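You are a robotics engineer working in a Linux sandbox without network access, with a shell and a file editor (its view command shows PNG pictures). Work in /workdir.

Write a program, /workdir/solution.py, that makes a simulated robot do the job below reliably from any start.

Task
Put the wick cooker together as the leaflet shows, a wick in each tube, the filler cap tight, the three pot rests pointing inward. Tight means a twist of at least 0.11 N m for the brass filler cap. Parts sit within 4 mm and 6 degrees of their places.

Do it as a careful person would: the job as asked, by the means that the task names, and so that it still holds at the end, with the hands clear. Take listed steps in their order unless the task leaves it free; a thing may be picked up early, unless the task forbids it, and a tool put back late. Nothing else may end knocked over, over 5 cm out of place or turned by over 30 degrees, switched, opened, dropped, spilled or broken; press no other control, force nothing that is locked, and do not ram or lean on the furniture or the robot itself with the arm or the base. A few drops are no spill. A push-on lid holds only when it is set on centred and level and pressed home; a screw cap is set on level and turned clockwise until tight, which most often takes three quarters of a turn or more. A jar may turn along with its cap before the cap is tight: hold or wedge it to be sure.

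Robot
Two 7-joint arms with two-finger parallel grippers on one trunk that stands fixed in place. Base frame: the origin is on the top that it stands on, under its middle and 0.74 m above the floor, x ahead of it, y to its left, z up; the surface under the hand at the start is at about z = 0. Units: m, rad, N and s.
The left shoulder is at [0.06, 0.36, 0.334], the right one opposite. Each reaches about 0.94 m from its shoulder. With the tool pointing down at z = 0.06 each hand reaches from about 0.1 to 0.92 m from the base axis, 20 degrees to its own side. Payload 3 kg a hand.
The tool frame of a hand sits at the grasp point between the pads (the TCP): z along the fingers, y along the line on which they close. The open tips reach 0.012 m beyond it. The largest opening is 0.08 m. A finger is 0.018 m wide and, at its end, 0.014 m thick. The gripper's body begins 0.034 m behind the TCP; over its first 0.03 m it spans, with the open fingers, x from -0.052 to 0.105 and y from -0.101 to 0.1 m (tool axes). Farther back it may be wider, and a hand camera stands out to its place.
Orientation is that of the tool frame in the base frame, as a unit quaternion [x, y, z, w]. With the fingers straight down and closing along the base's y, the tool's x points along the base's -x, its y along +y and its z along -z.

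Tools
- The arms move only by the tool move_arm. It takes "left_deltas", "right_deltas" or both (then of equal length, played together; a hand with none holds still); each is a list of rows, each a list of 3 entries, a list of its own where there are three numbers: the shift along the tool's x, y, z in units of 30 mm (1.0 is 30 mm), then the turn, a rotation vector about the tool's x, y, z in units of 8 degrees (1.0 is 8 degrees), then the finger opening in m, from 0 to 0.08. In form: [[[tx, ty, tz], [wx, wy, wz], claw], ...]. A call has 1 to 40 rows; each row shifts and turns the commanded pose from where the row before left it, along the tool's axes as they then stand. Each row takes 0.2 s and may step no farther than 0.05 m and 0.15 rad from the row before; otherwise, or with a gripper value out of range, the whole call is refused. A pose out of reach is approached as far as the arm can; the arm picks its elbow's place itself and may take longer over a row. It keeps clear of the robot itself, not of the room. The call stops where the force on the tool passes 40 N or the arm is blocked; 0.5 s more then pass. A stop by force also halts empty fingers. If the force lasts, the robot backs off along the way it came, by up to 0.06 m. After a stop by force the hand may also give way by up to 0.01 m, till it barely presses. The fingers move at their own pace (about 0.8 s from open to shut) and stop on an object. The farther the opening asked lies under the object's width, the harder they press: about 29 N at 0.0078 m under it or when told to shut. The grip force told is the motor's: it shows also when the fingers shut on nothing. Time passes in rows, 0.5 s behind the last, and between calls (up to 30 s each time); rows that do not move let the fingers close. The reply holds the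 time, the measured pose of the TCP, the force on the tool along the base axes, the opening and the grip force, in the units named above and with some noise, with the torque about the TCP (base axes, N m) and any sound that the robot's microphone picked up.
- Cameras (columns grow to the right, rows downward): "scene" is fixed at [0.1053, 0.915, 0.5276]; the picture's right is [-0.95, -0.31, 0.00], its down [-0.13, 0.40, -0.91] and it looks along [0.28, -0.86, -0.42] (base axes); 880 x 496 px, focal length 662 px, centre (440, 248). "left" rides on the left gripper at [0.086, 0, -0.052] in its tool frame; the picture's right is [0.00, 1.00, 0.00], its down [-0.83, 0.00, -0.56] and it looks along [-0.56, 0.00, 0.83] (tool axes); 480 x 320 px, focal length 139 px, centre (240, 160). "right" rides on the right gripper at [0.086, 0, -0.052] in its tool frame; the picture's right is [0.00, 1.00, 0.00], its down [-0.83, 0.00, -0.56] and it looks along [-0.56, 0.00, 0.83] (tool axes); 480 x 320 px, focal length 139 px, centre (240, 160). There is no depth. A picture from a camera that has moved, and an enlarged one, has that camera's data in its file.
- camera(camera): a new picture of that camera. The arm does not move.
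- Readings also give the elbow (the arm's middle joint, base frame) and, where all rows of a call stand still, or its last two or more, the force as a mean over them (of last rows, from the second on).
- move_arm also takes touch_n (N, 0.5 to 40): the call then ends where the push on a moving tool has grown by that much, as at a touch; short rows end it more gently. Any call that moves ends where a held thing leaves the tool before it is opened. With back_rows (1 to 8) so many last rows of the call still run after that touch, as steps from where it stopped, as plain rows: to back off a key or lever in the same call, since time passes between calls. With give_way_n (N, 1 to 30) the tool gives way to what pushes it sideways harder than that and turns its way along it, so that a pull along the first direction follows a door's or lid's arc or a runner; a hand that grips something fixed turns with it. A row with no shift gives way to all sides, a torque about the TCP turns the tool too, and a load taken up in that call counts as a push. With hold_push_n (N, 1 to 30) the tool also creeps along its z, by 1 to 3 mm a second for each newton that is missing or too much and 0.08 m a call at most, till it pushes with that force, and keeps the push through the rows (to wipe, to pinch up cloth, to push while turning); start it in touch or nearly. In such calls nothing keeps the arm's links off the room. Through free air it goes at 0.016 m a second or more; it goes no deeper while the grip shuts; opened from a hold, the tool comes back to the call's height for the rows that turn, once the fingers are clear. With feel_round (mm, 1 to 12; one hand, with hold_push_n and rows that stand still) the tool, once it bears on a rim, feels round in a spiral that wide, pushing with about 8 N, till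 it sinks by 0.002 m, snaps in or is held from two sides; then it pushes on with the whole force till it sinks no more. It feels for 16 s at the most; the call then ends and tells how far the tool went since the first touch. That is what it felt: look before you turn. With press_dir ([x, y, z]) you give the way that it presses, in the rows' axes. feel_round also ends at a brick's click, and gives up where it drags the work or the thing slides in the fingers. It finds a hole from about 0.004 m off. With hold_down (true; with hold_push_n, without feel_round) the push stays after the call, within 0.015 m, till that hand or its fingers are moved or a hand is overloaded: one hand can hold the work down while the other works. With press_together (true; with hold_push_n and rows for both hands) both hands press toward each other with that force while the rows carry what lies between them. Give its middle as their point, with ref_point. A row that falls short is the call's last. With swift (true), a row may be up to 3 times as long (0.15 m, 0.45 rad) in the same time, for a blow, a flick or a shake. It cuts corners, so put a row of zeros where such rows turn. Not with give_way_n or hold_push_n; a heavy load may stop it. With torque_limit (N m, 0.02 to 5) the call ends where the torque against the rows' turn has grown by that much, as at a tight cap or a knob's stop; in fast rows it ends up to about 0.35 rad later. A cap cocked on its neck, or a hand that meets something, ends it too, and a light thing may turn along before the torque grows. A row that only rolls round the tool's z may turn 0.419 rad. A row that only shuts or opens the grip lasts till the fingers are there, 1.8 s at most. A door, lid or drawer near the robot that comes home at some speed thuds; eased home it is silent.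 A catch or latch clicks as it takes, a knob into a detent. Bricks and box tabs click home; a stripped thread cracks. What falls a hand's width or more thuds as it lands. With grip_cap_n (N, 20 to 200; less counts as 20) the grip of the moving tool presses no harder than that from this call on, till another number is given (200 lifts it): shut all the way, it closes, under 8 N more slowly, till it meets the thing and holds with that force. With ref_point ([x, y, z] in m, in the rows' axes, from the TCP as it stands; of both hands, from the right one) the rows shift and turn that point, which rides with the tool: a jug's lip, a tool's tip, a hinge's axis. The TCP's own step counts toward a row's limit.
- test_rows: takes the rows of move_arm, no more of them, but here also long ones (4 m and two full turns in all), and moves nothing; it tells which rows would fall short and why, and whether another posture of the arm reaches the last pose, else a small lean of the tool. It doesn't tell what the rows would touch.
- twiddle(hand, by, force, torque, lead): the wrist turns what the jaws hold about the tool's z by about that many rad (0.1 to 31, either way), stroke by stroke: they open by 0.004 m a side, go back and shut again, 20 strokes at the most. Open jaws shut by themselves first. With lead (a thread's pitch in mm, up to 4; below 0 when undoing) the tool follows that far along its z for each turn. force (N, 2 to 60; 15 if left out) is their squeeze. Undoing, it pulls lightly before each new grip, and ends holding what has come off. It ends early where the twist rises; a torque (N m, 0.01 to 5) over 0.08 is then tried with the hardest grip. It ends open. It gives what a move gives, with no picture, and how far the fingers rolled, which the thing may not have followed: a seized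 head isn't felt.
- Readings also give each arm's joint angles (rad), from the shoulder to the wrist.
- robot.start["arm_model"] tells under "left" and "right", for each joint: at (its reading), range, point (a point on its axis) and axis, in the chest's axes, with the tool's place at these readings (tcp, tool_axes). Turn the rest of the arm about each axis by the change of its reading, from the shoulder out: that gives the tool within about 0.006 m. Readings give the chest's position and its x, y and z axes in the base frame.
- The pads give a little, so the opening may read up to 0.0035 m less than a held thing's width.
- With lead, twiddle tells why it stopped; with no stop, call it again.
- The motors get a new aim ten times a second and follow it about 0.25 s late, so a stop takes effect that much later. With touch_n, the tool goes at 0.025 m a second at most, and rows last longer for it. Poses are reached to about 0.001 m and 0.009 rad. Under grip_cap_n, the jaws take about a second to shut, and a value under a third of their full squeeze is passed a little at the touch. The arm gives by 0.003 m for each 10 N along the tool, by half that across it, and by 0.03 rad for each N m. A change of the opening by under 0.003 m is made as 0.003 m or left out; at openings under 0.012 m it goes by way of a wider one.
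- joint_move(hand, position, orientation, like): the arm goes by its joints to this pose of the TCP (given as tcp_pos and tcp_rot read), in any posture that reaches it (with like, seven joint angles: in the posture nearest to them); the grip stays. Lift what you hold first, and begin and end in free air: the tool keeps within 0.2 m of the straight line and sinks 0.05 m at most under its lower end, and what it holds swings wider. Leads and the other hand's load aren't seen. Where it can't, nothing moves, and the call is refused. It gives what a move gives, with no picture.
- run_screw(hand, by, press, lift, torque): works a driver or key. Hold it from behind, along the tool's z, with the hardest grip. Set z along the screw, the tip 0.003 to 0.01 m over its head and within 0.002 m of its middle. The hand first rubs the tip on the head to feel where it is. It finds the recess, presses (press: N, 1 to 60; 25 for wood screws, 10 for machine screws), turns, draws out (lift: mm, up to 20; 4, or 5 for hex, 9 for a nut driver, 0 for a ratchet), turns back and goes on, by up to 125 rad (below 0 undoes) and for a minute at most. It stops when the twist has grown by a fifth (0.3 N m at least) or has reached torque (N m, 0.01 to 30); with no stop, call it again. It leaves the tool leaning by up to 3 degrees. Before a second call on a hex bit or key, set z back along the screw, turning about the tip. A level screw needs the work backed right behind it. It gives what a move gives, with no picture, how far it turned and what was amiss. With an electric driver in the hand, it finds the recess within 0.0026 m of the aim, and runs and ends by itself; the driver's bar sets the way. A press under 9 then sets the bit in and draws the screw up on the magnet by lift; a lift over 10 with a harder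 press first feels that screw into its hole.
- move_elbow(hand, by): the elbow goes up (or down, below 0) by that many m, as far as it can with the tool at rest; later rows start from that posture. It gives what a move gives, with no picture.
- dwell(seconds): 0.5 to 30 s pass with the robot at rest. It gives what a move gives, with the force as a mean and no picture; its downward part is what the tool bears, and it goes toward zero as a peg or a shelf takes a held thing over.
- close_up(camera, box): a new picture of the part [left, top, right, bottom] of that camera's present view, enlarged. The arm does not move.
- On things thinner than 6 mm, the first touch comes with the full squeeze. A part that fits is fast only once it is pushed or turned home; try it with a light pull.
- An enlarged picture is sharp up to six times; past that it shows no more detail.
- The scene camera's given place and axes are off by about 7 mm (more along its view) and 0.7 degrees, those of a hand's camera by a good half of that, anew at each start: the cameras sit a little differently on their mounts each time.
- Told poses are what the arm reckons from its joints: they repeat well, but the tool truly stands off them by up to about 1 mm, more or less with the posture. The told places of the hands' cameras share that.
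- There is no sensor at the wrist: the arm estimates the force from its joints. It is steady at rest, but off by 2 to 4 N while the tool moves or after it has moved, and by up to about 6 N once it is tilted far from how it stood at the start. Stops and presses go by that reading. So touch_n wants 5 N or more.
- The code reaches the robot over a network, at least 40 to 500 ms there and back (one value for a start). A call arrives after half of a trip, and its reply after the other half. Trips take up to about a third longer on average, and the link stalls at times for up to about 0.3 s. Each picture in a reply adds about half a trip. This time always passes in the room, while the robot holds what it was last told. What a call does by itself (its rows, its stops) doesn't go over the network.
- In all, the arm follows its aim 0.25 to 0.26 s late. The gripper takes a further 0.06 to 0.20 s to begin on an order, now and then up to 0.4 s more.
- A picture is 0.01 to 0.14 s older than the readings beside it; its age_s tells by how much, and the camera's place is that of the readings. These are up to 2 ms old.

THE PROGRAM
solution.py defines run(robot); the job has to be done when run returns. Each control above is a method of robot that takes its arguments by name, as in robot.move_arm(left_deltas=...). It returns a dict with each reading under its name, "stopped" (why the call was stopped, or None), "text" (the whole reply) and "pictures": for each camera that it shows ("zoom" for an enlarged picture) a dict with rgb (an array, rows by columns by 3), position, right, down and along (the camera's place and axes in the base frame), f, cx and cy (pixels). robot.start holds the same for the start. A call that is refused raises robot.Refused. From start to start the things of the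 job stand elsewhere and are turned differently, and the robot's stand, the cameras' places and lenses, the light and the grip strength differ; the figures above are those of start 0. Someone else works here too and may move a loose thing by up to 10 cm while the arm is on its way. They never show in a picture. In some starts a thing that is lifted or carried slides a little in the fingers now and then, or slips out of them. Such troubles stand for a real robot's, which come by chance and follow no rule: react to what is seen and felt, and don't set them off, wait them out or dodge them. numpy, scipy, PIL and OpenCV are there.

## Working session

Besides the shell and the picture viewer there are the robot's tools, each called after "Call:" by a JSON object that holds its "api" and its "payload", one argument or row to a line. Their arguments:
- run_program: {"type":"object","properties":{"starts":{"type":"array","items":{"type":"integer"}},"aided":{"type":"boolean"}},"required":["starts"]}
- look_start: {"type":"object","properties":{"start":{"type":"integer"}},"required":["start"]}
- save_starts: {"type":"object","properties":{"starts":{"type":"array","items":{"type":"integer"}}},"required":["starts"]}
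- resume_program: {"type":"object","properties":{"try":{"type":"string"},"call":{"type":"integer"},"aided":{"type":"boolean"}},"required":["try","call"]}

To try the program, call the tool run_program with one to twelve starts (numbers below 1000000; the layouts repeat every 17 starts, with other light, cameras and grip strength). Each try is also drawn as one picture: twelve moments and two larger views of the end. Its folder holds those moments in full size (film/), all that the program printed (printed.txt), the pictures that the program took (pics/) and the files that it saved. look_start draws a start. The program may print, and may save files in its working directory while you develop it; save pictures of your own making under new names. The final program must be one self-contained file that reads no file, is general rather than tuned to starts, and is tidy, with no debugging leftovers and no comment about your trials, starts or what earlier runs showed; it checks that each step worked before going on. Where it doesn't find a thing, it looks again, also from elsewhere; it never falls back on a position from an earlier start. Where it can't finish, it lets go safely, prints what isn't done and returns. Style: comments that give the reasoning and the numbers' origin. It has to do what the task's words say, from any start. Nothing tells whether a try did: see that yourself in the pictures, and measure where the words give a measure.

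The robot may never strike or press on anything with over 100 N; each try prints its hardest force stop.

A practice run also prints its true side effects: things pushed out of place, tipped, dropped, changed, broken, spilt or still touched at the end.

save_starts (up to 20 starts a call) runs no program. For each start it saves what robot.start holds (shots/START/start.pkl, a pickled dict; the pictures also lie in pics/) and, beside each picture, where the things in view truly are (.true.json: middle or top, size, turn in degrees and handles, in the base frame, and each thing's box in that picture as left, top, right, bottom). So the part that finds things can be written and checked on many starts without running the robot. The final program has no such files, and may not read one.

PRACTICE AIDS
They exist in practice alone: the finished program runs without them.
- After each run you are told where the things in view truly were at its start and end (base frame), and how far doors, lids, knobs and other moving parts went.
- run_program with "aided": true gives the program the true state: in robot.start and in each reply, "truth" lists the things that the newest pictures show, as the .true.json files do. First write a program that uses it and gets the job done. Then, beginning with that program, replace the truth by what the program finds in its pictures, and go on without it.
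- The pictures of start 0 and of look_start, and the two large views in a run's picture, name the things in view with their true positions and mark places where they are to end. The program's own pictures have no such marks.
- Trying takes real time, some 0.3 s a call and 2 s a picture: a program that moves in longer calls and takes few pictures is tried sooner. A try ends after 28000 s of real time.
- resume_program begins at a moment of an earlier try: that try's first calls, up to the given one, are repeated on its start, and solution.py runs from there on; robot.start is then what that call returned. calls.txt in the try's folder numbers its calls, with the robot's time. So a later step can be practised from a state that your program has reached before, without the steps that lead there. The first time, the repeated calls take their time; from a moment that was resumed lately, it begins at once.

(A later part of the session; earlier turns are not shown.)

```bash
cd /workdir && cat src/g_job.py | head -420
```

```text
# ----------------------------------------------------------------------------------------------
# The job
# ----------------------------------------------------------------------------------------------
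Handling = namedtuple('Handling', 'name depth wall width opening release entry drop')
# depth: how far the fingertips reach down over the part. wall: the radius at which a part too wide
# for the jaws is pinched by its wall. width: what the jaws then read. opening, release: the jaws before
# and after. entry: the height over its seat at which the part first meets something. drop: the height
# at which it is let go; the shield's is what keeps the inner finger above the wide sleeve's rim.
HANDLING = {
    'cap': Handling('filler cap', .011, 0, .0259, .042, .04, .009, 0),
    'wick': Handling('wick', .02, 0, .0089, .024, .018, .043, .001),
    'narrow': Handling('narrow sleeve', .021, 0, .0573, .076, .066, .066, .001),
    'wide': Handling('wide sleeve', .016, .0484, .003, .02, .008, .085, .001),
    'shield': Handling('wind shield', .0105, .0652, .003, .02, .008, .095, .014),
    'spreader': Handling('flame spreader', .012, 0, .0138, .03, .026, .008, .001),
    'rest': Handling('pot rest', .02, 0, .0052, .025, .016, .03, .001),
}
SLEEVES = ('narrow', 'wide', 'shield')
CAP_LOOSE, CAP_TIGHT = .061, .058  # the height of the cap's foot over the tank's
CAP_TORQUE = .2  # N m: well over the .11 that is asked for, and short of the .3 that turns the tank
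CAP_JAWS = .034  # opened wider, the fingers would graze the tubes as they go round the cap
PROBES = np.array([[0, 0, -.15], [.08, 0, 0]])  # points of the tool by which two poses are compared
SLIDE = .02  # the farthest that a part can slide down in the fingers and still be held
PUSH_STEP = .008  # less than a holder is wide, so that a foreseen push cannot skip one
SEEN = .5  # the least share of an outline that counts as seeing the thing


class Step:
    """A step of the leaflet: a kind of part and its seat in the tank's frame."""

    def __init__(self, kind, seat):
        self.kind, self.seat, self.how = kind, seat, HANDLING[kind]
        self.chances = 0  # how many more attempts the present grip on a part gets
        self.part, self.done = None, False  # the part that has been set there; whether it was seen to be right


def leaflet_steps():
    return ([Step('cap', Pose(NECK + CAP_LOOSE * UP))]
            + [Step('wick', Pose(tube + PLATE_TOP * UP)) for tube in TUBES]
            + [Step('narrow', Pose(PLATE_TOP * UP)), Step('wide', Pose(PLATE_TOP * UP)),
               Step('shield', Pose(TANK_TOP * UP)),
               Step('spreader', Pose((PLATE_TOP + .0845 - .008) * UP))]  # its spigot dips 8 mm into the narrow sleeve
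            + [Step('rest', socket.shifted(TANK_TOP * UP)) for socket in SOCKETS])


def opening_for(part, tool):
    """How far the jaws open to go round a part; a lying one may be askew to the 18 mm wide pads."""
    if not part.lies():
        return HANDLING[part.kind].opening
    sine = abs(tool.R[:, 1] @ part.pose.R[:, 2])
    return (part.shape.girth + .018 * sine) / np.sqrt(1 - sine**2) + .009


def spins(kind, fine=False):
    """The turns about its axis that make no difference to a part."""
    degrees = 360 if kind == 'rest' else 3 if fine else 15
    return [Pose(R=turn(UP * angle)) for angle in np.radians(np.arange(0, 360, degrees))]


def grips(kind, fine=False):
    """Ways to hold a standing part, as the tool's lean and its pose in the part's frame; fine ones are for tight spots."""
    how = HANDLING[kind]
    depth = max(how.depth - .005, .007) if fine else how.depth
    leans = np.radians(sorted(np.arange(-48, 49, 8 if fine else 12), key=abs))
    for lean, yaw in product(leans, (0, np.pi) if how.wall or kind == 'rest' else (0,)):
        # The middle of the pads, such that a fingertip's lowest corner is at the wanted depth.
        R = tool_rotation(yaw, lean)
        pads = (SHAPES[kind].height - depth + .007 * np.cos(lean) + .009 * abs(np.sin(lean))) * UP + [0, how.wall, 0]
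        yield lean, Pose(pads - .005 * R[:, 2], R)


def reaching_down(pads, R, lowest):
    """The tool's pose with the pads at this point, or as near to it as the fingertips may go down."""
    tool = Pose(pads - .004 * R[:, 2], R)
    return tool.shifted(max(lowest - tool(corners(FINGER))[:, 2].min(), 0) * UP)


def across(part, lean, skew, ground):
    """Tool poses across a lying part, which leave 36 mm at the end that the fingers lean to for the other hand."""
    depths = np.linspace(.036, part.shape.height - .004, 7)
    for end, depth in product((1,) if part.kind == 'rest' else (1, -1), depths):
        axis = end * part.pose.R[:, 2]
        R = tool_rotation(np.arctan2(axis[1], axis[0]) + skew, np.arcsin(axis[2]) + lean)
        pads = part.middle() + (part.shape.height / 2 - depth) * axis * (-1 if lean < 0 else 1)
        yield reaching_down(pads, R, ground(pads) + .0005)


def pushes(part):
    """Ways to push a lying part: a point on its axis, the direction, and its poses after each PUSH_STEP."""
    middle, half, axis = part.middle(), part.shape.height / 2, part.pose.R[:, 2]
    ahead, aside = unit(axis * [1, 1, 0]), unit(np.cross(UP, axis))
    for sign, (way, offset) in product((1, -1), ((ahead, 0), (aside, 0), (aside, .7), (aside, -.7))):
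        # A rod's friction resists a turn as if it acted at about half of its half length.
        moment = np.cross(offset * half * ahead, sign * way)
        spin = moment / (.55 * half)**2
        shifts = PUSH_STEP * np.arange(1, 11) / (1 + spin @ moment)
        poses = [Pose(middle + shift * sign * way, turn(shift * spin)) @ Pose(-middle) @ part.pose
                 for shift in shifts if abs(shift * spin[2]) < 1]
        yield middle + offset * half * axis, sign * way, poses


def behind(part, tool, way):
    """The tool's pose, drawn back against the direction of a push till the shut fingers are 4 mm off the part."""
    while box_gap(FINGER, tool.inverse()(part.skin())) < .004:
        tool = tool.shifted(-.002 * way)
    return tool


def meeting_poses(taker, towards, y):
    """Poses for a hand that holds a part out to the other one, whose tool frame it has at `taker`.

    Together the hands form a V that points down, or ahead and down.
    """
    def axes(middle, side):
        return np.c_[middle, side, np.cross(middle, side)]

    own = axes(unit(UP + taker.R[:, 2]), unit(UP - taker.R[:, 2]))
    return [Pose([x, y, .26], turn([0, -pitch, 0]) @ turn([roll, 0, 0]) @ axes(-UP, [0, towards, 0]) @ own.T)
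            for x, pitch, roll in product((.42, .46, .5), (0, .3, .6), (0, .25, -.25))]


def centred(part, tool, width):
    """The part's pose in the tool's frame, once the pads have moved it to their middle and set it square."""
    hold, grip = tool.inverse() @ part.pose, part.pose.inverse() @ tool
    side = unit(grip.R[:, 1] * ([1, 1, 0] if part.kind != 'rest' else [1, 0, 0] if width > .008 else [0, 1, 0]))
    anchor = grip.p - side * (grip.p @ side - np.copysign(HANDLING[part.kind].wall, grip.p @ side))
    sine = np.cross(hold.R @ side, [0, 1, 0])
    R = turn(unit(sine) * np.arcsin(np.linalg.norm(sine))) @ hold.R
    return Pose(hold(anchor) * [1, 0, 1] - R @ anchor, R)


def way_out(part):
    """From a grip on the part to where the open fingers are clear of it."""
    return (part.shape.flat + .025) * UP if part.lies() else (HANDLING[part.kind].depth + .015) * part.pose.R[:, 2]


def framing(part, margin=.012):
    return around(part.pose, part.shape.radius + margin, -margin / 2, part.shape.height + margin / 2)


def retry(times, action, *arguments):
    for attempt in range(times):
        try:
            return action(*arguments)
        except Trouble as trouble:
            if attempt == times - 1:
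                raise
            print('Trying again: %s.' % trouble)


class Job:
    def __init__(self, robot):
        self.arms = [Arm(robot, side) for side in ('right', 'left')]
        self.bench = Bench(self.arms)
        self.steps = leaflet_steps()
        self.failures = []  # an arm's side and a tool pose that it did not get to
        self.dice = np.random.default_rng(0)

    # Getting to know the place ----------------------------------------------------------------
    def get_ready(self):
        for arm in self.arms:
            arm.go(arm.aim.shifted(max(.34 - arm.aim.p[2], 0) * UP))
        self.find_board()
        for arm in self.arms:
            retry(4, self.calibrate, arm)
        retry(3, self.find_tank)
        for patch in self.patches():
            if any(self.missing(kind) for kind in HANDLING):
                self.scan(patch)
        if not self.missing('rest'):
            self.bench.floor = TALLEST_LOOSE

    def find_board(self):
        bench, views = self.bench, []
        for x, lean in ((.42, -.4), (.5, -.6), (.36, -.1), (.46, -.2)):
            for arm in self.arms:
                with suppress(Trouble):
                    bench.travel(arm, Pose([x, .75 * arm.pivots[0][1], .34], tool_rotation(0, lean)))
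                    view = arm.picture()
                    arm.cast = colour_cast(view)
                    views.append(view)
            if len({view.arm for view in views}) == 2:
                chart = Chart(views, [.35, 0], [.4, .8], .004)
                board, tank = next(guesses('board', chart, 1), None), next(guesses('tank', chart, 1), None)
                if board and tank:
                    bench.board, bench.tank = Fit(board, views, [.01, .01, 0, 0, 0, .03]).search(.01).pose(), tank
                    return
        raise Trouble('the board with the tank was not found')

    def calibrate(self, arm):
        """A camera sits up to a centimetre off its told place; the tank's tubes serve to measure that."""
        tank = self.bench.tank
        views = self.bench.look(arm, framing(tank, .03), .22)
        mouths = sight_tubes(views[0], tank.pose.p) if views else []
        if len(mouths) < 6:
            self.guess_tank(arm)
            raise Trouble('the tubes could not be made out')
        tank.pose = Pose(np.r_[mouths.mean(0)[:2], BOARD_TOP])
        views = self.bench.look(arm, around(tank.pose, .072, TUBE_TOP, TUBE_TOP), .15, 5)
        arm.mount, tank.pose = solve_mount(views, tank.pose.p)

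    def guess_tank(self, arm):
        tank = self.bench.tank
        views = self.bench.look(arm, framing(tank, .11), .3, 2)
        guess = next(guesses('tank', Chart(views, tank.pose.p, .25), 1), None) if views else None
        if not guess:
            raise Trouble('the tank was not found')
        self.bench.move_tank(Pose(guess.pose.p, tank.pose.R))

    def find_tank(self):
        """Find the tank and the way it is turned afresh, with a free hand."""
        bench = self.bench
        arm = min(self.arms, key=lambda arm: (bool(arm.load), np.linalg.norm(arm.tool.p - bench.tank.pose.p)))
        views = bench.look(arm, framing(bench.tank), .22, 3)
        guess = next(guesses('tank', Chart(views, bench.tank.pose.p, .14), 1), None) if views else None
        fit = guess and turn_tank(guess, views, bench.mounted())
        if not fit or fit.support < SEEN:
            self.guess_tank(arm)
            raise Trouble('the tank could not be made out')
        bench.move_tank(fit.pose())

    def see_tank(self, views):
        """Measure the tank in new views: it stands loose, and any touch may have shifted it."""
        bench = self.bench
        fit = Fit(bench.tank, views, [.002, .002, .0002, 0, 0, .01], others=bench.things()).search(.002)
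        if fit.support < SEEN:
            retry(3, self.find_tank)
            raise Trouble('the tank was not where it had been')
        bench.move_tank(fit.pose())

    def missing(self, kind):
        return sum(step.kind == kind for step in self.steps) - sum(part.kind == kind for part in self.bench.things())

    def patches(self):
        """Places to look at: the board's halves first, then its parts and surroundings more closely."""
        spots = [(-.03, -.24), (-.03, .25), (.03, -.22), (0, .2), (0, .42), (0, -.42), (0, 0)]
        return [self.bench.board([x, y, 0]) for x, y in spots + [(-.2, y) for y in (-.2, .2, 0, -.42, .42)]]

    def scan(self, middle, radius=.22, fallen=None):
        """Look over a patch of the bench for whatever is missing; of the kind `fallen` also in odd places."""
        bench = self.bench
        arm = max(self.arms, key=lambda arm: (not arm.load, len(bench.viewpoints(arm, middle, .33)[0])))
        views = bench.look(arm, around(Pose(middle), radius, 0, .06), .33, 3)
        if len(views) < 2:
            return
        chart = Chart(views, middle, radius + .08)
        for kind in filter(self.missing, HANDLING):
            for guess in guesses(kind, chart, 12):
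                taken = any(np.linalg.norm((guess.pose.p - thing.pose.p)[:2]) < (.1 if thing is bench.tank else .02)
                            for thing in bench.things())
                if self.missing(kind) and not taken:
                    fit = locate(guess, views, bench.things(), bench.ground)
                    if fit.support > (.65 if kind == 'rest' else SEEN):  # a rest's leg matches any upright edge
                        bench.parts.append(Part(kind, fit.pose()))
                        if kind in ('wick', 'rest'):  # their holders stay behind
                            bench.holders = np.r_[bench.holders, around(Pose(fit.pose().p), .01, .015, .026)]
        if fallen and self.missing(fallen):
            self.find_fallen(fallen, chart)

    def find_fallen(self, kind, chart):
        """A part that has fallen may lie on its side, or stand on the tank or on what is mounted there."""
        bench, eyes = self.bench, [view.camera().p for view in chart.views]
        rough = list(lying_guesses(kind, chart, 6)) if kind in FALLS_AS else []
        if kind != 'rest':
            for base in BOARD_TOP + np.array([TANK_TOP, PLATE_TOP] + [TUBE_TOP, .131, .15] * (kind != 'wick')):
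                rough += [guess for guess in guesses(kind, chart, 8, base)
                          if np.linalg.norm((guess.pose.p - bench.tank.pose.p)[:2]) < .11]
        known = np.array([thing.middle() for thing in bench.things() if thing.kind == kind] + [np.full(3, np.inf)])
        fits = [locate(guess, chart.views, bench.things(), bench.ground) for guess in rough
                if bench.hidden(guess.sketch(), eyes).mean() < .5
                and (guess.lies() or np.linalg.norm((known - guess.middle())[:, :2], axis=1).min() > .009)]
        # Off the board more is asked of a fit, since the stripes of a cloth can match .7 of an outline.
        fits = [fit for fit in fits if fit.support > (.58 if bench.ground(fit.part.middle()) else .72)]
        if fits:
            fit = max(fits, key=lambda fit: fit.support)
            bench.parts.append(Part(kind, fit.pose()))

    def loose(self, kind):
        return [part for part in self.bench.things() if part.kind == kind and not part.seat]

    def choose(self, step):
        """A loose part for the step, with a plan to take it. What was lost from sight is searched for first."""
        bench, patches = self.bench, self.patches()
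        for part in [part for part in bench.parts if part.kind == step.kind and part.lost]:
            bench.parts.remove(part)
            spot = part.middle() * [1, 1, 0]
            self.scan(spot, .15, step.kind)
            patches.sort(key=lambda patch: np.linalg.norm(patch - spot))
        for patch in patches:
            if not self.loose(step.kind):
                self.scan(patch, .18, step.kind)
        # The nearest part first, but one that lies low is easier to take when the others are gone.
        seat = bench.tank.pose(step.seat.p)
        parts = sorted(self.loose(step.kind), key=lambda part: np.linalg.norm(part.pose.p - seat)
                       + (part.lies() and part.middle()[2] < TANK_TOP))
        for part in parts:
            with suppress(Trouble):
                return part, *self.plan(part, step, self.arms)
        with suppress(Trouble):
            if parts and parts[-1].lies():
                self.push(parts[-1])
        for part in parts:
            part.lost = True  # pushed, or perhaps seen wrongly
        raise Trouble('no %s was found within reach' % step.how.name)

    # Planning ---------------------------------------------------------------------------------
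    def easiest(self, arm, part, poses, opening, ways, sight):
        """Of these tool poses at a part, the one with the most room along `ways` and the best view, and its cost."""
        bench, clearance = self.bench, Clearance(self.bench, arm, opening, part)
        shifts = [np.zeros(3)] + [share * way for way in ways for share in (.5, 1)]
        joints, room = arm.postures([pose.shifted(shift) for shift in shifts for pose in poses])
        joints, room = joints.reshape(len(shifts), -1, 7), room.reshape(len(shifts), -1).min(0)
        # Cloths lie beyond the board's ends, so the hand had better stay low over the board only.
        hull = np.array([bench.board.inverse()(pose(corners(np.r_[BODY, clearance.fingers]))) for pose in poses])
        overhang = np.max(ramp(np.abs(hull[..., 1]), BOARD_HALF[1], .46) * ramp(hull[..., 2], .13, 0), 1)
        hidden = bench.hidden(sight, [pose(arm.eye.p) for pose in poses], part)
        costs = np.where(room > .05, .1 / np.maximum(room, .05) + 2 * overhang + 2 * hidden, np.inf)
        for side, failed in self.failures:
            if side == arm.side:
                costs += [4 * np.exp(-np.sum((pose(PROBES) - failed(PROBES))**2) / .08**2) for pose in poses]
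        best, least = None, np.inf
        for index in np.argsort(costs):
            if costs[index] < least and clearance.gaps(joints[:1, index]).min() > -.001:
                fingers, body = clearance.gaps(joints[:, index]).min(0)
                cost = costs[index] + 2 * np.exp(-fingers / .002) + 3 * np.exp(-body / .008)
                if fingers > -.001 and body > .002 and cost < least:
                    best, least = poses[index], cost
        return best, least

    def at_part(self, arm, part, poses):
        opening = opening_for(part, poses[0])
        if opening > OPEN:
            return None, np.inf
        return self.easiest(arm, part, poses, opening, [way_out(part) + .04 * UP], part.sketch())

    def at_seat(self, arm, step, grip):
        how = step.how
        placed = Part(step.kind, self.bench.tank.pose @ step.seat.shifted(how.drop * UP))
        poses = [placed.pose @ spin @ grip for spin in spins(step.kind)]
        mouth = around(placed.pose, .004, *2 * [how.entry - how.drop + .002])
        return self.easiest(arm, placed, poses, how.release, [(self.clear_height(step) + .005) * UP], mouth)

    def clear_height(self, step):
        """How high over its seat a part passes over all that is on the tank."""
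        tops = [part.seat.p[2] + part.shape.height for part in self.bench.mounted()]
        return max(tops + [TUBE_TOP]) + SLIDE - step.seat.p[2]

    def plan(self, part, step, arms):
        """The arm and the grip that suit both the part's place and its seat, and the tool's pose at the part."""
        best = (self.plan_fallen if part.lies() else self.plan_standing)(part, step, arms)
        if not best:
            raise Trouble('the %s cannot be reached' % step.how.name)
        return best

    def plan_standing(self, part, step, arms):
        best, least = None, np.inf
        for fine in (False, True):
            for (lean, grip), arm in product(grips(part.kind, fine), arms):
                cost = 2.5 * abs(lean) + 1.5 * np.linalg.norm((part.pose.p - arm.pivots[0])[:2]) + .5 * fine
                if cost < least:
                    pose, at_part = self.at_part(arm, part, [part.pose @ spin @ grip for spin in spins(part.kind, fine)])
                    cost += at_part
                if cost < least:
                    cost += self.at_seat(arm, step, grip)[1]
                if cost < least:
                    best, least = (arm, pose), cost
            if least < 6:  # more means a gap of a few millimetres, or a pose that has failed before
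                break
        return best

    def plan_fallen(self, part, step, arms):
        """One hand lifts a fallen part and the other mounts it. Closing pads turn a part that lies askew to them."""
        best, least, ground = None, np.inf, self.bench.ground
        others = self.bench.obstacles(part)
        others = others[np.abs(others[:, 2] - part.middle()[2]) < .025] * [1, 1, 0]

        def jams(tool):
            turned = tool @ centred(part, tool, part.shape.girth)
            axis = turned(np.linspace(.002, part.shape.height - .002, 40)[:, None] * UP) * [1, 1, 0]
            return ball_gap(axis, part.shape.girth / 2 - .002, others) < 0

        for arm in arms:
            taker = self.bench.other(arm)
            at_seat = min(self.at_seat(taker, step, grip)[1] for lean, grip in grips(part.kind) if abs(lean) < .3)
            # Leaning backwards would put the camera where the other hand's palm needs to be for a rest.
            leans = (0, .35) + (-.35, -.7) * (part.kind != 'rest')
            for lean, skew in product(leans, sorted(np.radians(np.arange(-60, 61, 15)), key=abs)):
                cost = at_seat + 4 * abs(lean) + 4 * abs(skew)
                poses = [pose for pose in across(part, lean, skew, ground) if cost < least and not jams(pose)]
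                pose, at_part = self.at_part(arm, part, poses) if poses else (None, np.inf)
                if cost + at_part < least:
                    best, least, free_end = (arm, pose), cost + at_part, pose.R[:, 0] * (1 if lean < 0 else -1)
        if best and free_end @ part.pose.R[:, 2] < 0:  # both ends are alike: call the free one the top
            part.pose = part.pose @ Pose(part.shape.height * UP, turn([np.pi, 0, 0]))
        return best

    def plan_push(self, part):
        """The arm, the tool's pose and the way of the push that leaves the most room for a palm across the part."""
        bench, half = self.bench, part.shape.height / 2
        others, room = KDTree(bench.obstacles(part)), Clearance(bench, self.arms[0], 0).room
        nearest = min(others.query(part.skin())[0].min() - .001, .006)

        def crowding(pose):
            bar = np.linspace(-.1, .1, 21)[:, None] * unit(np.cross(UP, pose.R[:, 2])) + .05 * UP
            palms = pose(np.array([.4, 1, 1.6])[:, None] * half * UP)[:, None] + bar
            return ramp(np.minimum(others.query(palms)[0], room(palms)), .035, 0).mean(1).min()

        options = []
        for point, way, poses in pushes(part):
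            luck = self.dice.random()  # so that a push that does not help is not repeated for ever
            free = takewhile(lambda pose: others.query(pose(part.shape.skin))[0].min() > nearest, poses)
            options += [(20 * crowding(pose) + luck, point, way, count * PUSH_STEP + .004)
                        for count, pose in enumerate(free, 1) if count > 1]
        best, least = None, np.inf
        for (cost, point, way, length), lean, arm in product(sorted(options, key=lambda option: option[0]),
                                                             (0, .35, -.35), self.arms):
            cost += 2 * abs(lean)
            if cost + 2 < least:
                poses = [behind(part, reaching_down(point, tool_rotation(yaw, lean), bench.ground(point) + .0015), way)
                         for yaw in np.radians(np.arange(0, 360, 15))]
```

```bash
cd /workdir && sed -n 420,760p src/g_job.py
```

```text
                         for yaw in np.radians(np.arange(0, 360, 15))]
                pose, at_part = self.easiest(arm, part, poses, 0, [.07 * UP, length * way], part.sketch())
                if cost + at_part < least:
                    best, least = (arm, pose, length * way), cost + at_part
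        if not best:
            raise Trouble('there is no room to push the %s' % HANDLING[part.kind].name)
        return best

    @contextmanager
    def attempt(self, arm, pose):
        """Remember a pose that the arm could not get to, so that the next plan differs."""
        try:
            yield
        except Trouble:
            self.failures.append((arm.side, pose))
            raise

    # Handling ---------------------------------------------------------------------------------
    def confirm(self, part, views):
        """Measure a loose part again. If the newest view does not bear it out, it has been moved."""
        things, before = self.bench.things(), part.pose
        fit = locate(part, views, things, self.bench.ground, .003)
        part.pose = fit.pose()
        if part.kind != 'rest':  # keep the grip's side, whatever turn about its axis the fit gave the part
            part.pose = Pose(part.pose.p, before.R @ turn(swing(before.R.T @ fit.pose().R[:, 2])))
        newest = Fit(part, views[-1:], [.001] * 3 + [.02] * 3, others=things).descend(np.zeros(6), .0015)
        if min(fit.support, newest.support) < SEEN:
            part.lost = True
            raise Trouble('the %s is not where it was' % HANDLING[part.kind].name)

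    def approach(self, arm, part, step, views):
        """Bring the open fingers over the part, adding to the views of it; returns the tool's pose for the grip."""
        for _ in range(3):
            _, grasp = self.plan(part, step, [arm])
            grip = part.pose.inverse() @ grasp
            arm.set_jaw(opening_for(part, grasp))
            with self.attempt(arm, grasp):
                self.bench.travel(arm, grasp.shifted(way_out(part)))
            views.append(arm.picture(framing(part)))
            self.confirm(part, views)
            if np.linalg.norm(rotvec_of(grasp.R.T @ part.pose.R @ grip.R)) < .15:  # else the plan no longer holds
                return part.pose @ grip
        raise Trouble('the views of the %s do not agree' % step.how.name)

    def pick(self, step):
        part, arm, grasp = self.choose(step)
        count = 2 if part.lies() else 1  # a single view does not tell a lying part's slope
        views = self.bench.look(arm, framing(part), .13 + part.shape.radius, count, part, [grasp(arm.eye.p)])
        if views:
            self.confirm(part, views)
        grasp = self.approach(arm, part, step, views)
        how, out, opening = step.how, way_out(part), arm.jaw
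        arm.go(grasp.shifted(out))
        try:
            with self.attempt(arm, grasp):
                deeper = .003 * part.lies()  # the fingertips feel for what it lies on
                short = arm.probe(grasp.shifted(-deeper * UP))
                if short > .003 + 1.5 * deeper:
                    raise Trouble('the fingers met something on the way to the %s' % how.name)
                if deeper and short > .001:
                    arm.go(Pose(arm.tool.p + .0005 * UP, arm.aim.R))
                self.confirm(part, views + [arm.picture(framing(part))])
                if not how.width - .002 < arm.set_jaw(0) < (part.shape.girth if part.lies() else how.width) + .0016:
                    raise Trouble('the jaws read %.4f m on the %s' % (arm.width, how.name))
        except Trouble:
            part.lost = True
            arm.set_jaw(opening)
            arm.go(arm.aim.shifted(out), .01)
            raise
        arm.take(part, centred(part, arm.tool, arm.width), part.pose)
        step.chances = 2
        arm.go(arm.aim.shifted(.04 * UP), .008)
        return arm

    def push(self, part):
        """Shove a fallen part with the shut fingertips out of a spot where the wide palm has no room."""
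        arm, start, way = self.plan_push(part)
        self.bench.take_turn(arm)
        arm.set_jaw(0)
        with self.attempt(arm, start):
            self.bench.travel(arm, start.shifted(.05 * UP))
        if arm.probe(start) < .002:
            arm.probe(start.shifted(way))
        arm.go(arm.aim.shifted(.06 * UP - .002 * unit(way)), .008)

    def plan_meeting(self, giver, taker, step):
        """The giver's pose and the taker's grip that leave both arms the most room."""
        y = self.bench.tank.pose.p[1]
        y += np.copysign(.18, giver.tool.p[1] - y)  # beside the tank, so that nothing could fall into it
        options = []
        for lean, grip in grips(step.kind):
            grip = max((spin @ grip for spin in spins(step.kind)), key=lambda grip: (giver.hold @ grip).R[2, 0])
            held = giver.hold @ grip
            # The taker's camera points away from the giver, and the hands are at least 80 degrees apart.
            if held.R[2, 0] > -.5 and held.R[2, 2] < .17 and self.at_seat(taker, step, grip)[0]:
                poses = meeting_poses(held, np.sign(taker.pivots[0][1]), y)
                room = np.minimum(giver.postures(poses)[1], taker.postures([pose @ held for pose in poses])[1])
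                if room.max() > 0:
                    options.append((min(room.max(), .3) - .3 * abs(lean), poses[room.argmax()], grip))
        if not options:
            raise Trouble('the other hand could not take the %s over' % step.how.name)
        return max(options, key=lambda option: option[0])[1:]

    def hand_over(self, giver, step):
        """Let the other hand take a fallen part by its top, as if it stood."""
        bench, part, how, taker = self.bench, giver.load, step.how, self.bench.other(giver)
        bench.take_turn(giver)
        part.pose = giver.tool @ giver.hold
        fit = Fit(part, [giver.picture(framing(part, .02))], [.003, .0005, .002, .05, .15, .03], giver.tool).search()
        if fit.support < SEEN:
            raise Trouble('the %s cannot be made out in the fingers' % how.name)
        giver.hold = giver.tool.inverse() @ fit.pose()
        meeting, grip = self.plan_meeting(giver, taker, step)
        taker.set_jaw(how.opening)
        bench.travel(giver, meeting)
        part.pose = giver.tool @ giver.hold
        out = .05 * part.pose.R[:, 2]
        bench.travel(taker, (part.pose @ grip).shifted(out))
        try:
            views = [giver.picture(framing(part)), taker.picture(framing(part))]
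            part.pose = Fit(part, views, [.002] * 3 + [.02] * 3).search().pose()
            taker.go((part.pose @ grip).shifted(out))
            if taker.probe(part.pose @ grip) > .003 or abs(taker.set_jaw(0) - how.width) > .0016:
                raise Trouble('the other hand did not get hold of the %s' % how.name)
        except Trouble:
            taker.set_jaw(how.opening)
            taker.go(taker.aim.shifted(out))
            raise
        lay = giver.source(part.shape.height / 2 * UP)
        stands = Pose([*lay[:2], bench.ground(lay)], turn(-swing(part.pose.R[:, 2])) @ part.pose.R)
        giver.load = None
        taker.take(part, centred(part, taker.tool, taker.width), stands)
        step.chances = 2
        giver.set_jaw(giver.grip + .016)
        giver.go(giver.aim.shifted(-.08 * giver.aim.R[:, 2]))
        return taker

    def measure_load(self, arm):
        """See how the part now sits in the fingers. It can slide down or swing there, but it hardly moves sideways."""
        others = [thing for thing in self.bench.things() if thing is not arm.load]
        part, jaws = Part(arm.load.kind, arm.tool @ arm.hold), arm.tool.R[:, 1]
        level = unit(np.cross(jaws, UP))
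        frame = Pose(arm.tool.p, np.c_[level, jaws, np.cross(level, jaws)])
        slack = np.array([.0003, .0003, .003, .015, .06, .02])
        if part.kind == 'rest':
            views = [arm.picture(np.array([end - 1.3 * way, end + 1.3 * way]))
                     for end, way in rest_ends(part, arm.tool(arm.eye.p))]
            part.pose = rest_by_ends(part, views, slack, frame)
            slack *= [0, 1, 0, 1, 0, 1]
        else:
            views = [arm.picture(framing(part, .008))]
            if part.kind == 'wick':  # its far end tells most about its swing
                views.append(arm.picture(around(part.pose, .02, -.02, .02)))
        fit = Fit(part, views, slack, frame, others).search(.003)
        if fit.support < SEEN:
            raise Trouble('the %s cannot be made out in the fingers' % HANDLING[part.kind].name)
        arm.hold = arm.tool.inverse() @ fit.pose()

    def line_up(self, arm, step, seat):
        """Bring the load to this pose in the tank's frame, with both measured by the same camera."""
        tank = self.bench.tank
        for _ in range(3):
            self.measure_load(arm)
            views = [arm.picture(framing(tank, .004))]
            if step.kind in ('cap', 'wick', 'rest'):
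                views.append(arm.picture(around(tank.pose @ step.seat, .03, 0, step.how.entry)))
            self.see_tank(views)
            goal = tank.pose @ seat @ arm.hold.inverse()
            mend = arm.aim.inverse() @ goal
            arm.go(goal, .005)
            if np.linalg.norm(mend.p) < .003 and np.linalg.norm(rotvec_of(mend.R)) < .03:
                return

    def beside_socket(self, arm, step, short):
        """A rest stands as high beside its socket as in it, but there its leg shows down to the foot."""
        pose, inside = (arm.tool @ arm.hold).shifted(-short * UP), step.how.entry - step.how.drop
        view = arm.picture(around(pose, .02, -.01, .06))
        facing = np.clip(pose.inverse()(view.camera().p), [-.006, -.0025, 0], [.006, .0025, 0])
        end = strip_end(view, pose(facing + (inside + .02) * UP), pose(facing - .015 * UP))
        return end is not None and pose.inverse()(end)[2] < inside / 3

    def insert(self, arm, step, seat):
        """From high over the seat, lower the load till it may be let go."""
        how, high, low = step.how, self.clear_height(step), step.how.entry + SLIDE

        def level(height):
            goal = self.bench.tank.pose @ seat.shifted(height * UP) @ arm.hold.inverse()
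            return arm.aim.shifted((goal.p - arm.aim.p) * UP)

        self.line_up(arm, step, seat.shifted(high * UP))
        if high > low + .03 and arm.probe(level(low)) < .003:
            self.line_up(arm, step, seat.shifted(low * UP))
        short = arm.probe(level(how.drop))
        # A wick or a rest that stops this near to the bottom of its hole has only slid in the fingers.
        play = SLIDE if step.kind in ('wick', 'rest') else .003
        if play < short < how.entry + play and step.kind not in SLEEVES:  # on the hole's rim
            arm.feel_round()
            short = arm.probe(level(how.drop))
        if short > play or step.kind == 'rest' and self.beside_socket(arm, step, short):
            # To the camera a long slide looks like a swing, but the height at which the rim was met tells it.
            early = np.clip(short + how.drop - how.entry, 0, play + .005)
            arm.hold = arm.tool.inverse() @ (arm.tool @ arm.hold).shifted(-early * UP)
            arm.go(level(high), .008)
            raise Trouble('the %s did not go into its seat' % how.name)

    def place(self, arm, step):
        bench, part, how = self.bench, arm.load, step.how
        bench.take_turn(arm)
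        pose, _ = self.at_seat(arm, step, arm.hold.inverse())
        if not pose:
            raise Trouble('the seat of the %s cannot be reached with this grip' % how.name)
        seat = Pose(step.seat.p, (bench.tank.pose.inverse() @ pose @ arm.hold).R)
        bench.travel(arm, pose.shifted((self.clear_height(step) - how.drop) * UP))
        with suppress(Slip):  # what slips out right over its seat may well drop into it
            self.insert(arm, step, seat)
        arm.load, step.part = None, part
        arm.set_jaw(how.release)
        part.seat, part.pose, part.lost = seat, bench.tank.pose @ seat, False
        arm.go(arm.aim.shifted((how.depth + .025) * UP), .008)

    def set_down(self, arm):
        """Put the load back where it came from."""
        part, source = arm.load, Part(arm.load.kind, arm.source)
        home = source.pose @ arm.hold.inverse()
        self.bench.take_turn(arm)
        self.bench.travel(arm, home.shifted(.05 * UP))
        if arm.probe(home) > .02 and not source.lies():  # on the rim of its holder
            arm.feel_round()
            arm.probe(arm.aim.shifted((home.p - arm.aim.p) * UP))
        arm.load, part.pose, part.lost = None, arm.tool @ arm.hold, True
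        arm.set_jaw(opening_for(source, home))
        arm.go(arm.aim.shifted(.05 * UP), .008)

    def sits_right(self, part, views):
        """The task allows 4 mm and 6 degrees; a little of that is kept for the error of the measurement."""
        fit = Fit(part, views, [.001, .001, .003, .03, .03, .03], others=self.bench.things()).search(.003)
        off = part.pose.inverse() @ fit.pose()
        middle = part.shape.height / 2 * UP
        return fit.support > SEEN and np.linalg.norm(off(middle) - middle) < .0035 and off.R[2, 2] > np.cos(np.radians(5.5))

    def check_seated(self, step, arm):
        """Look from where the hand is, and in doubt from elsewhere. A part that sits wrong counts as loose."""
        bench, part = self.bench, step.part
        if self.sits_right(part, [arm.picture(framing(part))]):
            return
        retry(3, self.find_tank)
        views = bench.look(arm, framing(part, .025), .14 + part.shape.radius, 3, part)
        if not self.sits_right(part, views):
            step.part, step.done, part.seat = None, False, None
            self.confirm(part, views)
            raise Trouble('the %s does not sit in its place' % step.how.name)

    def plan_strokes(self, cap):
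        """The arm, the grip on the cap and the widest stroke for which the turning hand clears everything."""
        # The palm sweeps over the tubes, so the cap is taken near its top.
        grips = [Pose((cap.shape.height + .004) * UP, tool_rotation(yaw)) for yaw in -np.radians(np.arange(0, 360, 10))]
        options = []
        for arm in self.arms:
            joints, room = arm.postures([cap.pose @ grip.shifted((CAP_TIGHT - CAP_LOOSE) * UP) for grip in grips])
            free = (room > .1) & (Clearance(self.bench, arm, CAP_JAWS, cap).gaps(joints).min(1) > .001)
            free &= np.abs(joints[:, 6] - arm.limits[6].mean()) < 2  # near the wrist's limits twiddle takes other ways
            for first in range(len(grips)):
                # 10 degrees are kept before a stroke, and 30 behind it for twiddle's trial of the torque.
                stroke = min(np.radians(10 * (np.argmin(np.roll(free, 1 - first)) - 5)), 2)
                merit = stroke + min(room[first], .4) - .1 * abs(joints[first, 6] - .3)
                options.append((merit, stroke, arm, grips[first]))
        _, stroke, arm, grip = max(options, key=lambda option: option[0])
        if stroke < .15:
            raise Trouble('there is no room to turn the filler cap')
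        return arm, grip, stroke

    def tighten(self, cap):
        """Turn the cap till the torque has been reached twice running, and see that it has sunk home."""
        bench = self.bench
        arm, grip, stroke = self.plan_strokes(cap)
        bench.take_turn(arm)
        arm.set_jaw(CAP_JAWS)
        bench.travel(arm, cap.pose @ grip.shifted(.03 * UP))
        self.see_tank([arm.picture(framing(bench.tank))])
        arm.go(cap.pose @ grip.shifted(.03 * UP))
        if arm.probe(cap.pose @ grip) > .003:
            raise Trouble('the fingers met something on the way to the filler cap')
        turned = proofs = 0
        while proofs < 2 and turned < 20:  # the thread has two turns
            sunk = min(turned / (4 * np.pi), 1) * (CAP_LOOSE - CAP_TIGHT)
            arm.go(cap.pose @ grip.shifted(-sunk * UP))
            rolled, tight = arm.twiddle(stroke, CAP_TORQUE)
            turned, proofs = turned + rolled, proofs + 1 if tight else 0
        arm.go(arm.aim.shifted(.04 * UP), .008)
        cap.seat = Pose(NECK + CAP_TIGHT * UP, cap.seat.R)
        bench.move_tank(bench.tank.pose)
        views = bench.look(arm, framing(cap, .05), .16, 2, cap)
        self.see_tank(views)
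        fit = Fit(cap, views, [.0005, .0005, .002, .02, .02, 0], others=bench.things()).search(.003)
        if proofs < 2 or fit.support < SEEN or fit.change[2] > (CAP_LOOSE - CAP_TIGHT) / 2:
            raise Trouble('the filler cap is not screwed home')

    def mount(self, step):
        """Do a step, from wherever the last attempt left off."""
        if not step.part:
            arm = next((arm for arm in self.arms if arm.load), None) or self.pick(step)
            step.chances -= 1
            if step.chances < 0:
                self.set_down(arm)
                raise Trouble('the %s needs another grip' % step.how.name)
            if Part(step.kind, arm.source).lies():
                arm = self.hand_over(arm, step)
            self.place(arm, step)
            self.check_seated(step, arm)
        if step.kind == 'cap':
            self.tighten(step.part)
        step.done = True


def run(robot):
    job = Job(robot)
    try:
        job.get_ready()
        for step in job.steps:
            retry(12, job.mount, step)
        print('The cooker is put together.')
    except Trouble as trouble:
        left = ', '.join(step.how.name for step in job.steps if not step.done)
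        print('Giving up: %s. Not mounted: %s.' % (trouble, left))
    for arm in job.arms:
        with suppress(Trouble):
            if arm.load:
                retry(2, job.set_down, arm)
            job.bench.park(arm)
```

```bash
cd /workdir && cat src/a_head.py src/b_arm.py
```

```text
"""Puts the wick cooker together, in the leaflet's order: the filler cap, six wicks, the narrow and the
wide sleeve, the wind shield, the flame spreader and three pot rests.

All measuring is done with the two hand cameras, by drawing each part's known outline onto the edges in
the pictures. The cameras are first calibrated on the tank's tubes. A part is measured again just before
it is gripped, since it may have been moved, and again in the fingers, since it may have slid there; the
tank is measured before each insertion, since it stands loose. The last centimetres are gone by touch,
and a picture confirms each step. A part that falls is searched for and taken up again.

Units are metres, radians and newtons. Poses are in the robot's base frame unless a name says otherwise.
"""
from collections import namedtuple
from contextlib import contextmanager, suppress
from itertools import product, takewhile

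import cv2
import numpy as np
from scipy.optimize import least_squares
from scipy.spatial import KDTree
from scipy.spatial.transform import Rotation

UP = np.array([0., 0., 1.])
OPEN = .08


class Trouble(Exception):
    """A step went wrong in a way that a new look and another attempt may mend."""


class Stop(Trouble):
    """The robot ended a move early."""


class Slip(Trouble):
    """What the fingers held has left them."""


class Refusal(Trouble):
    """The robot would not begin a move."""


# ----------------------------------------------------------------------------------------------
# Geometry
# ----------------------------------------------------------------------------------------------
def unit(v):
    return v / np.maximum(np.linalg.norm(v, axis=-1, keepdims=True), 1e-12)


def ramp(value, zero, one):
    return np.clip((value - zero) / (one - zero), 0, 1)


def wrap(angle):
    return (angle + np.pi) % (2 * np.pi) - np.pi


def turn(rotvec):
    return Rotation.from_rotvec(rotvec).as_matrix()


def rotvec_of(matrix):
    return Rotation.from_matrix(matrix).as_rotvec()


def swing(axis):
    """The rotation vector of the shortest turn from straight up to this axis."""
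    side = np.cross(UP, axis)
    return unit(side) * np.arctan2(np.linalg.norm(side), axis[2])


def heading(angle):
    return np.stack([np.cos(angle), np.sin(angle), np.zeros_like(angle)], -1)


def circle(radius, count=48):
    return radius * heading(np.linspace(0, 2 * np.pi, count, endpoint=False))


def around(pose, radius, low, high):
    """Points on the two rims of a cylinder."""
    return pose(np.r_[circle(radius, 12) + low * UP, circle(radius, 12) + high * UP])


def tool_rotation(yaw, lean=0.):
    """Fingers down with the camera looking towards `yaw`; a lean swings the fingers that way too."""
    return turn(UP * yaw) @ turn([0., -lean, 0.]) @ np.diag([-1., 1., -1.])


class Pose:
    """A place and three axes; called with points, it takes them from its own frame to the outer one."""

    def __init__(self, p=(0., 0., 0.), R=np.eye(3)):
        self.p, self.R = np.array(p, float), np.array(R, float)

    def __call__(self, points):
        return np.asarray(points) @ self.R.T + self.p

    def __matmul__(self, other):
        return Pose(self(other.p), self.R @ other.R)

    def inverse(self):
        return Pose(-self.p @ self.R, self.R.T)

    def shifted(self, by):
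        return Pose(self.p + by, self.R)
# ----------------------------------------------------------------------------------------------
# Arms
# ----------------------------------------------------------------------------------------------
TOUCH = 6.  # N: just above what the force estimate errs by while the arm moves
# Balls that stand for an arm: 3 across the shoulder, 2 in the upper arm, 2 across the elbow, 3 in the
# forearm, 3 in the plate on its inner side, 1 in the wrist.
ARM_RADII = np.repeat([.062, .065, .065, .065, .052, .062], [3, 2, 2, 3, 3, 1])


class Arm:
    """One arm: its kinematics, and moves to poses in the base frame.

    Rows count from the commanded pose, which the robot does not tell, so it is tracked here (`aim`).
    """

    def __init__(self, robot, side):
        self.robot, self.side = robot, side
        start = robot.start
        model = {key: np.array(value) for key, value in start['arm_model'][side].items()}
        chest = Pose(start['chest position'], np.array(start['chest axes']).T)
        self.model_joints, self.limits = model['at'], model['range']
        self.pivots, self.axes = chest(model['point']), unit(model['axis'] @ chest.R.T)
        self.model_tool = chest @ Pose(model['tcp'], Rotation.from_matrix(model['tool_axes'].T).as_matrix())
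        self.read(start)
        self.aim = self.tool
        self.jaw = min(self.width, OPEN)
        self.load, self.hold = None, None  # the part in the fingers, and its pose in the tool frame
        self.source, self.grip = None, 0.  # where that part stood, and what the jaws read on it
        self.mount = np.zeros(6)  # the camera's true shift and turn against its told place
        self.cast = np.zeros(3)
        self.eye = self.tool.inverse() @ camera_pose(start['pictures'][side])
        self.lens = View(start['pictures'][side], self)

    def read(self, reply):
        self.tool = Pose(reply[self.side + '_tcp_pos'], Rotation.from_quat(reply[self.side + '_tcp_rot']).as_matrix())
        self.width = reply[self.side + '_grip_width']
        self.joints = np.array(reply[self.side + '_joint angles'])

    def chain(self, joints):
        """For rows of joint angles: a point on each joint's axis, the axes, and the tool's place and axes."""
        R, shift = np.tile(np.eye(3), (len(joints), 1, 1)), np.zeros((len(joints), 3))
        pivots, axes = [], []
        for j in range(7):
            pivots.append(R @ self.pivots[j] + shift)
            axes.append(R @ self.axes[j])
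            step = turn(axes[j] * (joints[:, j, None] - self.model_joints[j]))
            R, shift = step @ R, np.einsum('nij,nj->ni', step, shift - pivots[j]) + pivots[j]
        return np.stack(pivots, 1), np.stack(axes, 1), R @ self.model_tool.p + shift, R @ self.model_tool.R

    def postures(self, poses):
        """Joint angles for these tool poses, and the room (rad) that they leave; below 0 is out of reach.

        A weak spring holds the third and fifth joints near 0, so that the elbow stands upright; only
        where the forearm would pass the trunk's mast, at the origin, is the elbow swung away from it.
        """
        goal_p, goal_R = np.array([pose.p for pose in poses]), np.array([pose.R for pose in poses])
        reach = goal_p - .2 * goal_R[:, :, 2] - self.pivots[0]
        joints = np.tile([0., 0., 0., 2.2, 0., 1.1, 0.], (len(poses), 1))
        joints[:, 0] = np.arctan2(reach[:, 1], reach[:, 0]) * self.axes[0, 2]
        way, mast = unit(reach * [1, 1, 0]), -self.pivots[0] * [1, 1, 0]
        aside = np.cross(way, mast)[:, 2]
        relaxed = np.zeros_like(joints)
        relaxed[:, 2] = np.sign(aside * self.axes[2, 2]) * ramp(np.abs(aside), .19, .09) * (way @ mast > 0)
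        for step, stiffness in enumerate(np.geomspace(1e-2, 1e-6, 16)):
            pivots, axes, p, R = self.chain(joints)
            miss = np.c_[goal_p - p, .3 * rotvec_of(goal_R @ R.transpose(0, 2, 1))]
            if step == 0:
                joints[:, 6] += np.einsum('ni,ni->n', miss[:, 3:] / .3, axes[:, 6])
                continue
            J = np.concatenate([np.cross(axes, p[:, None] - pivots), .3 * axes], 2)
            spring = stiffness * np.array([0, 0, 8, 0, 1, 0, 0])
            change = np.linalg.solve(J @ J.transpose(0, 2, 1) + np.diag(spring + stiffness / 4),
                                     J @ miss[:, :, None] + (spring * (relaxed - joints))[:, :, None])[:, :, 0]
            joints += change / np.maximum(1, np.abs(change).max(1, keepdims=True) / .5)
        middle = self.limits[6].mean()
        joints[:, 6] = middle + wrap(joints[:, 6] - middle)
        room = np.minimum(joints - self.limits[:, 0], self.limits[:, 1] - joints).min(1)
        # Keep off the stretched elbow and the twisted forearm, where small moves need large turns.
        room = np.minimum.reduce([room, joints[:, 3] - .7, 1.5 - np.abs(joints[:, 4]), 1.5 - np.abs(joints[:, 2])])
        return joints, np.where(np.linalg.norm(miss, axis=1) < .001, room, -1.)

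    def poses(self, joints):
        return [Pose(p, R) for p, R in zip(*self.chain(joints)[2:])]

    def links(self, joints):
        """For rows of joint angles, the middles of balls (see ARM_RADII) that stand for the arm."""
        pivots, axes = self.chain(joints)[:2]
        mirror = self.axes[0, 2]

        def along(joint, *distances):
            return pivots[:, joint, None] + np.array(distances)[:, None] * axes[:, joint, None]

        upper_arm = along(2, -.18 * mirror, -.06 * mirror)
        forearm = along(4, *mirror * np.array([-.36, -.27, -.18]))
        plate = along(4, *mirror * np.array([-.16, -.08, 0])) + .08 * mirror * axes[:, 5, None]
        return np.concatenate([along(1, -.07, 0, .07), upper_arm, along(3, -.055, .055), forearm, plate, along(4, 0)], 1)

    def call(self, control, **arguments):
        try:
            reply = getattr(self.robot, control)(**arguments)
        except self.robot.Refused as refusal:
            raise Refusal('the %s arm refused a move (%s)' % (self.side, refusal)) from None
        if self.side + '_tcp_pos' in reply:
            self.read(reply)
        if self.load and self.width < self.grip - .002:
            self.aim = self.tool
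            self.load.pose, self.load.lost, self.load = self.tool @ self.hold, True, None
            raise Slip('a part slipped out of the %s hand' % self.side)
        return reply

    def take(self, part, hold, source):
        self.load, self.hold, self.source, self.grip = part, hold, source, self.width

    def arrive(self, reply, pose, gain):
        miss, twist = self.tool.p - pose.p, rotvec_of(pose.R.T @ self.tool.R)
        if reply['stopped'] or np.linalg.norm(miss) > .005 or np.linalg.norm(twist) > .04:
            self.aim = self.tool
            raise Stop('the %s arm stopped (%s)' % (self.side, reply['stopped'] or 'it fell short'))
        self.aim = Pose(pose.p + gain * miss, pose.R @ turn(gain * twist))

    def swing_to(self, pose, joints):
        """Travel through free air by the joints, since long ways in rows let the elbow wander off.

        Joint moves keep a wider berth round the trunk than rows do; there, rows trace the same way.
        """
        try:
            reply = self.call('joint_move', hand=self.side, position=pose.p.tolist(), like=joints.tolist(),
                              orientation=Rotation.from_matrix(pose.R).as_quat().tolist())
        except Refusal:
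            shares = (1 - np.cos(np.linspace(0, np.pi, 41)[1:-1, None])) / 2
            poses = self.poses(self.joints + shares * (joints - self.joints)) + [pose]
            if 'every row is in reach' not in self.call('test_rows', **self.rows(poses))['text']:
                raise
            reply = self.call('move_arm', **self.rows(poses))
        self.arrive(reply, pose, 0.)

    def rows(self, poses):
        steps = [before.inverse() @ after for before, after in zip([self.aim] + poses, poses)]
        return {self.side + '_deltas': [[(step.p / .03).tolist(), (rotvec_of(step.R) / np.radians(8)).tolist(),
                                         float(self.jaw)] for step in steps]}

    def go(self, pose, step=.02, **options):
        """Move in a straight line, `step` metres a row."""
        first, spin = self.aim, rotvec_of(self.aim.R.T @ pose.R)
        length = np.linalg.norm(pose.p - first.p)

        def on_the_way(share):
            return Pose(first.p + share * (pose.p - first.p), first.R @ turn(share * spin))

        steps = np.ones(int(np.ceil(max(length / step, np.linalg.norm(spin) / .1, 1))))
        if len(steps) > 1:
            steps = np.r_[.4, steps, .4]  # a gentle start and end
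        poses = [on_the_way(share) for share in np.cumsum(steps) / steps.sum()]
        try:
            for part in (poses[index:index + 40] for index in range(0, len(poses), 40)):
                # Joint friction leaves a random miss of up to 1 mm; only a lasting one is a drift of the aim.
                self.arrive(self.call('move_arm', **self.rows(part), **options), part[-1], .3 if length > .02 else 0.)
        except Stop:
            if 'touch_n' in options and length > 0:  # a touch leaves the aim on the line, level with the tool
                self.aim = on_the_way(np.dot(self.tool.p - first.p, pose.p - first.p) / length**2)
            raise

    def probe(self, pose):
        """Go slowly until something is touched; returns how much of the way was left."""
        with suppress(Stop):
            self.go(pose, .005, touch_n=TOUCH)
        return np.linalg.norm(self.tool.p - pose.p)

    def feel_round(self):
        """Let the robot feel in a small spiral for the hole whose rim the load bears on."""
        self.call('move_arm', **self.rows([self.aim] * 2), hold_push_n=TOUCH, feel_round=3,
                  press_dir=(-UP @ self.aim.R).tolist())
        self.aim = self.tool

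    def twiddle(self, angle, torque):
        """Turn a screw cap on by one stroke; returns how far the fingers rolled and whether the torque was reached."""
        reply = self.call('twiddle', hand=self.side, by=float(angle), force=15, torque=torque, lead=1.5)
        self.aim = self.tool
        if reply['stopped'] and 'twist' not in reply['stopped']:
            raise Stop('the %s arm stopped (%s)' % (self.side, reply['stopped']))
        return reply['fingers rolled'], bool(reply['stopped'])

    def set_jaw(self, opening):
        self.jaw = opening
        self.go(self.aim)
        return self.width

    def picture(self, points=None):
        """A view from where the hand is, enlarged as far as these points allow."""
        size, share = np.array(self.lens.logs.shape[1::-1]), 1.
        if points is not None:
            at = self.lens.pixels(self.lens.tool(self.tool.inverse()(points)))
            at = np.clip(at, 0, size)
            share = max((np.ptp(at, axis=0) / size).max(), 1 / 6)  # past six times there is no more detail
        if share < .95:
            span = np.ceil(share * size).astype(int)
            corner = np.clip((at.min(0) + at.max(0) - span) / 2, 0, size - span).astype(int)
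            picture = self.robot.close_up(camera=self.side, box=np.r_[corner, corner + span].tolist())['pictures']['zoom']
        else:
            picture = self.robot.camera(camera=self.side)['pictures'][self.side]
        view = View(picture, self)
        self.tool = view.tool
        return view
```

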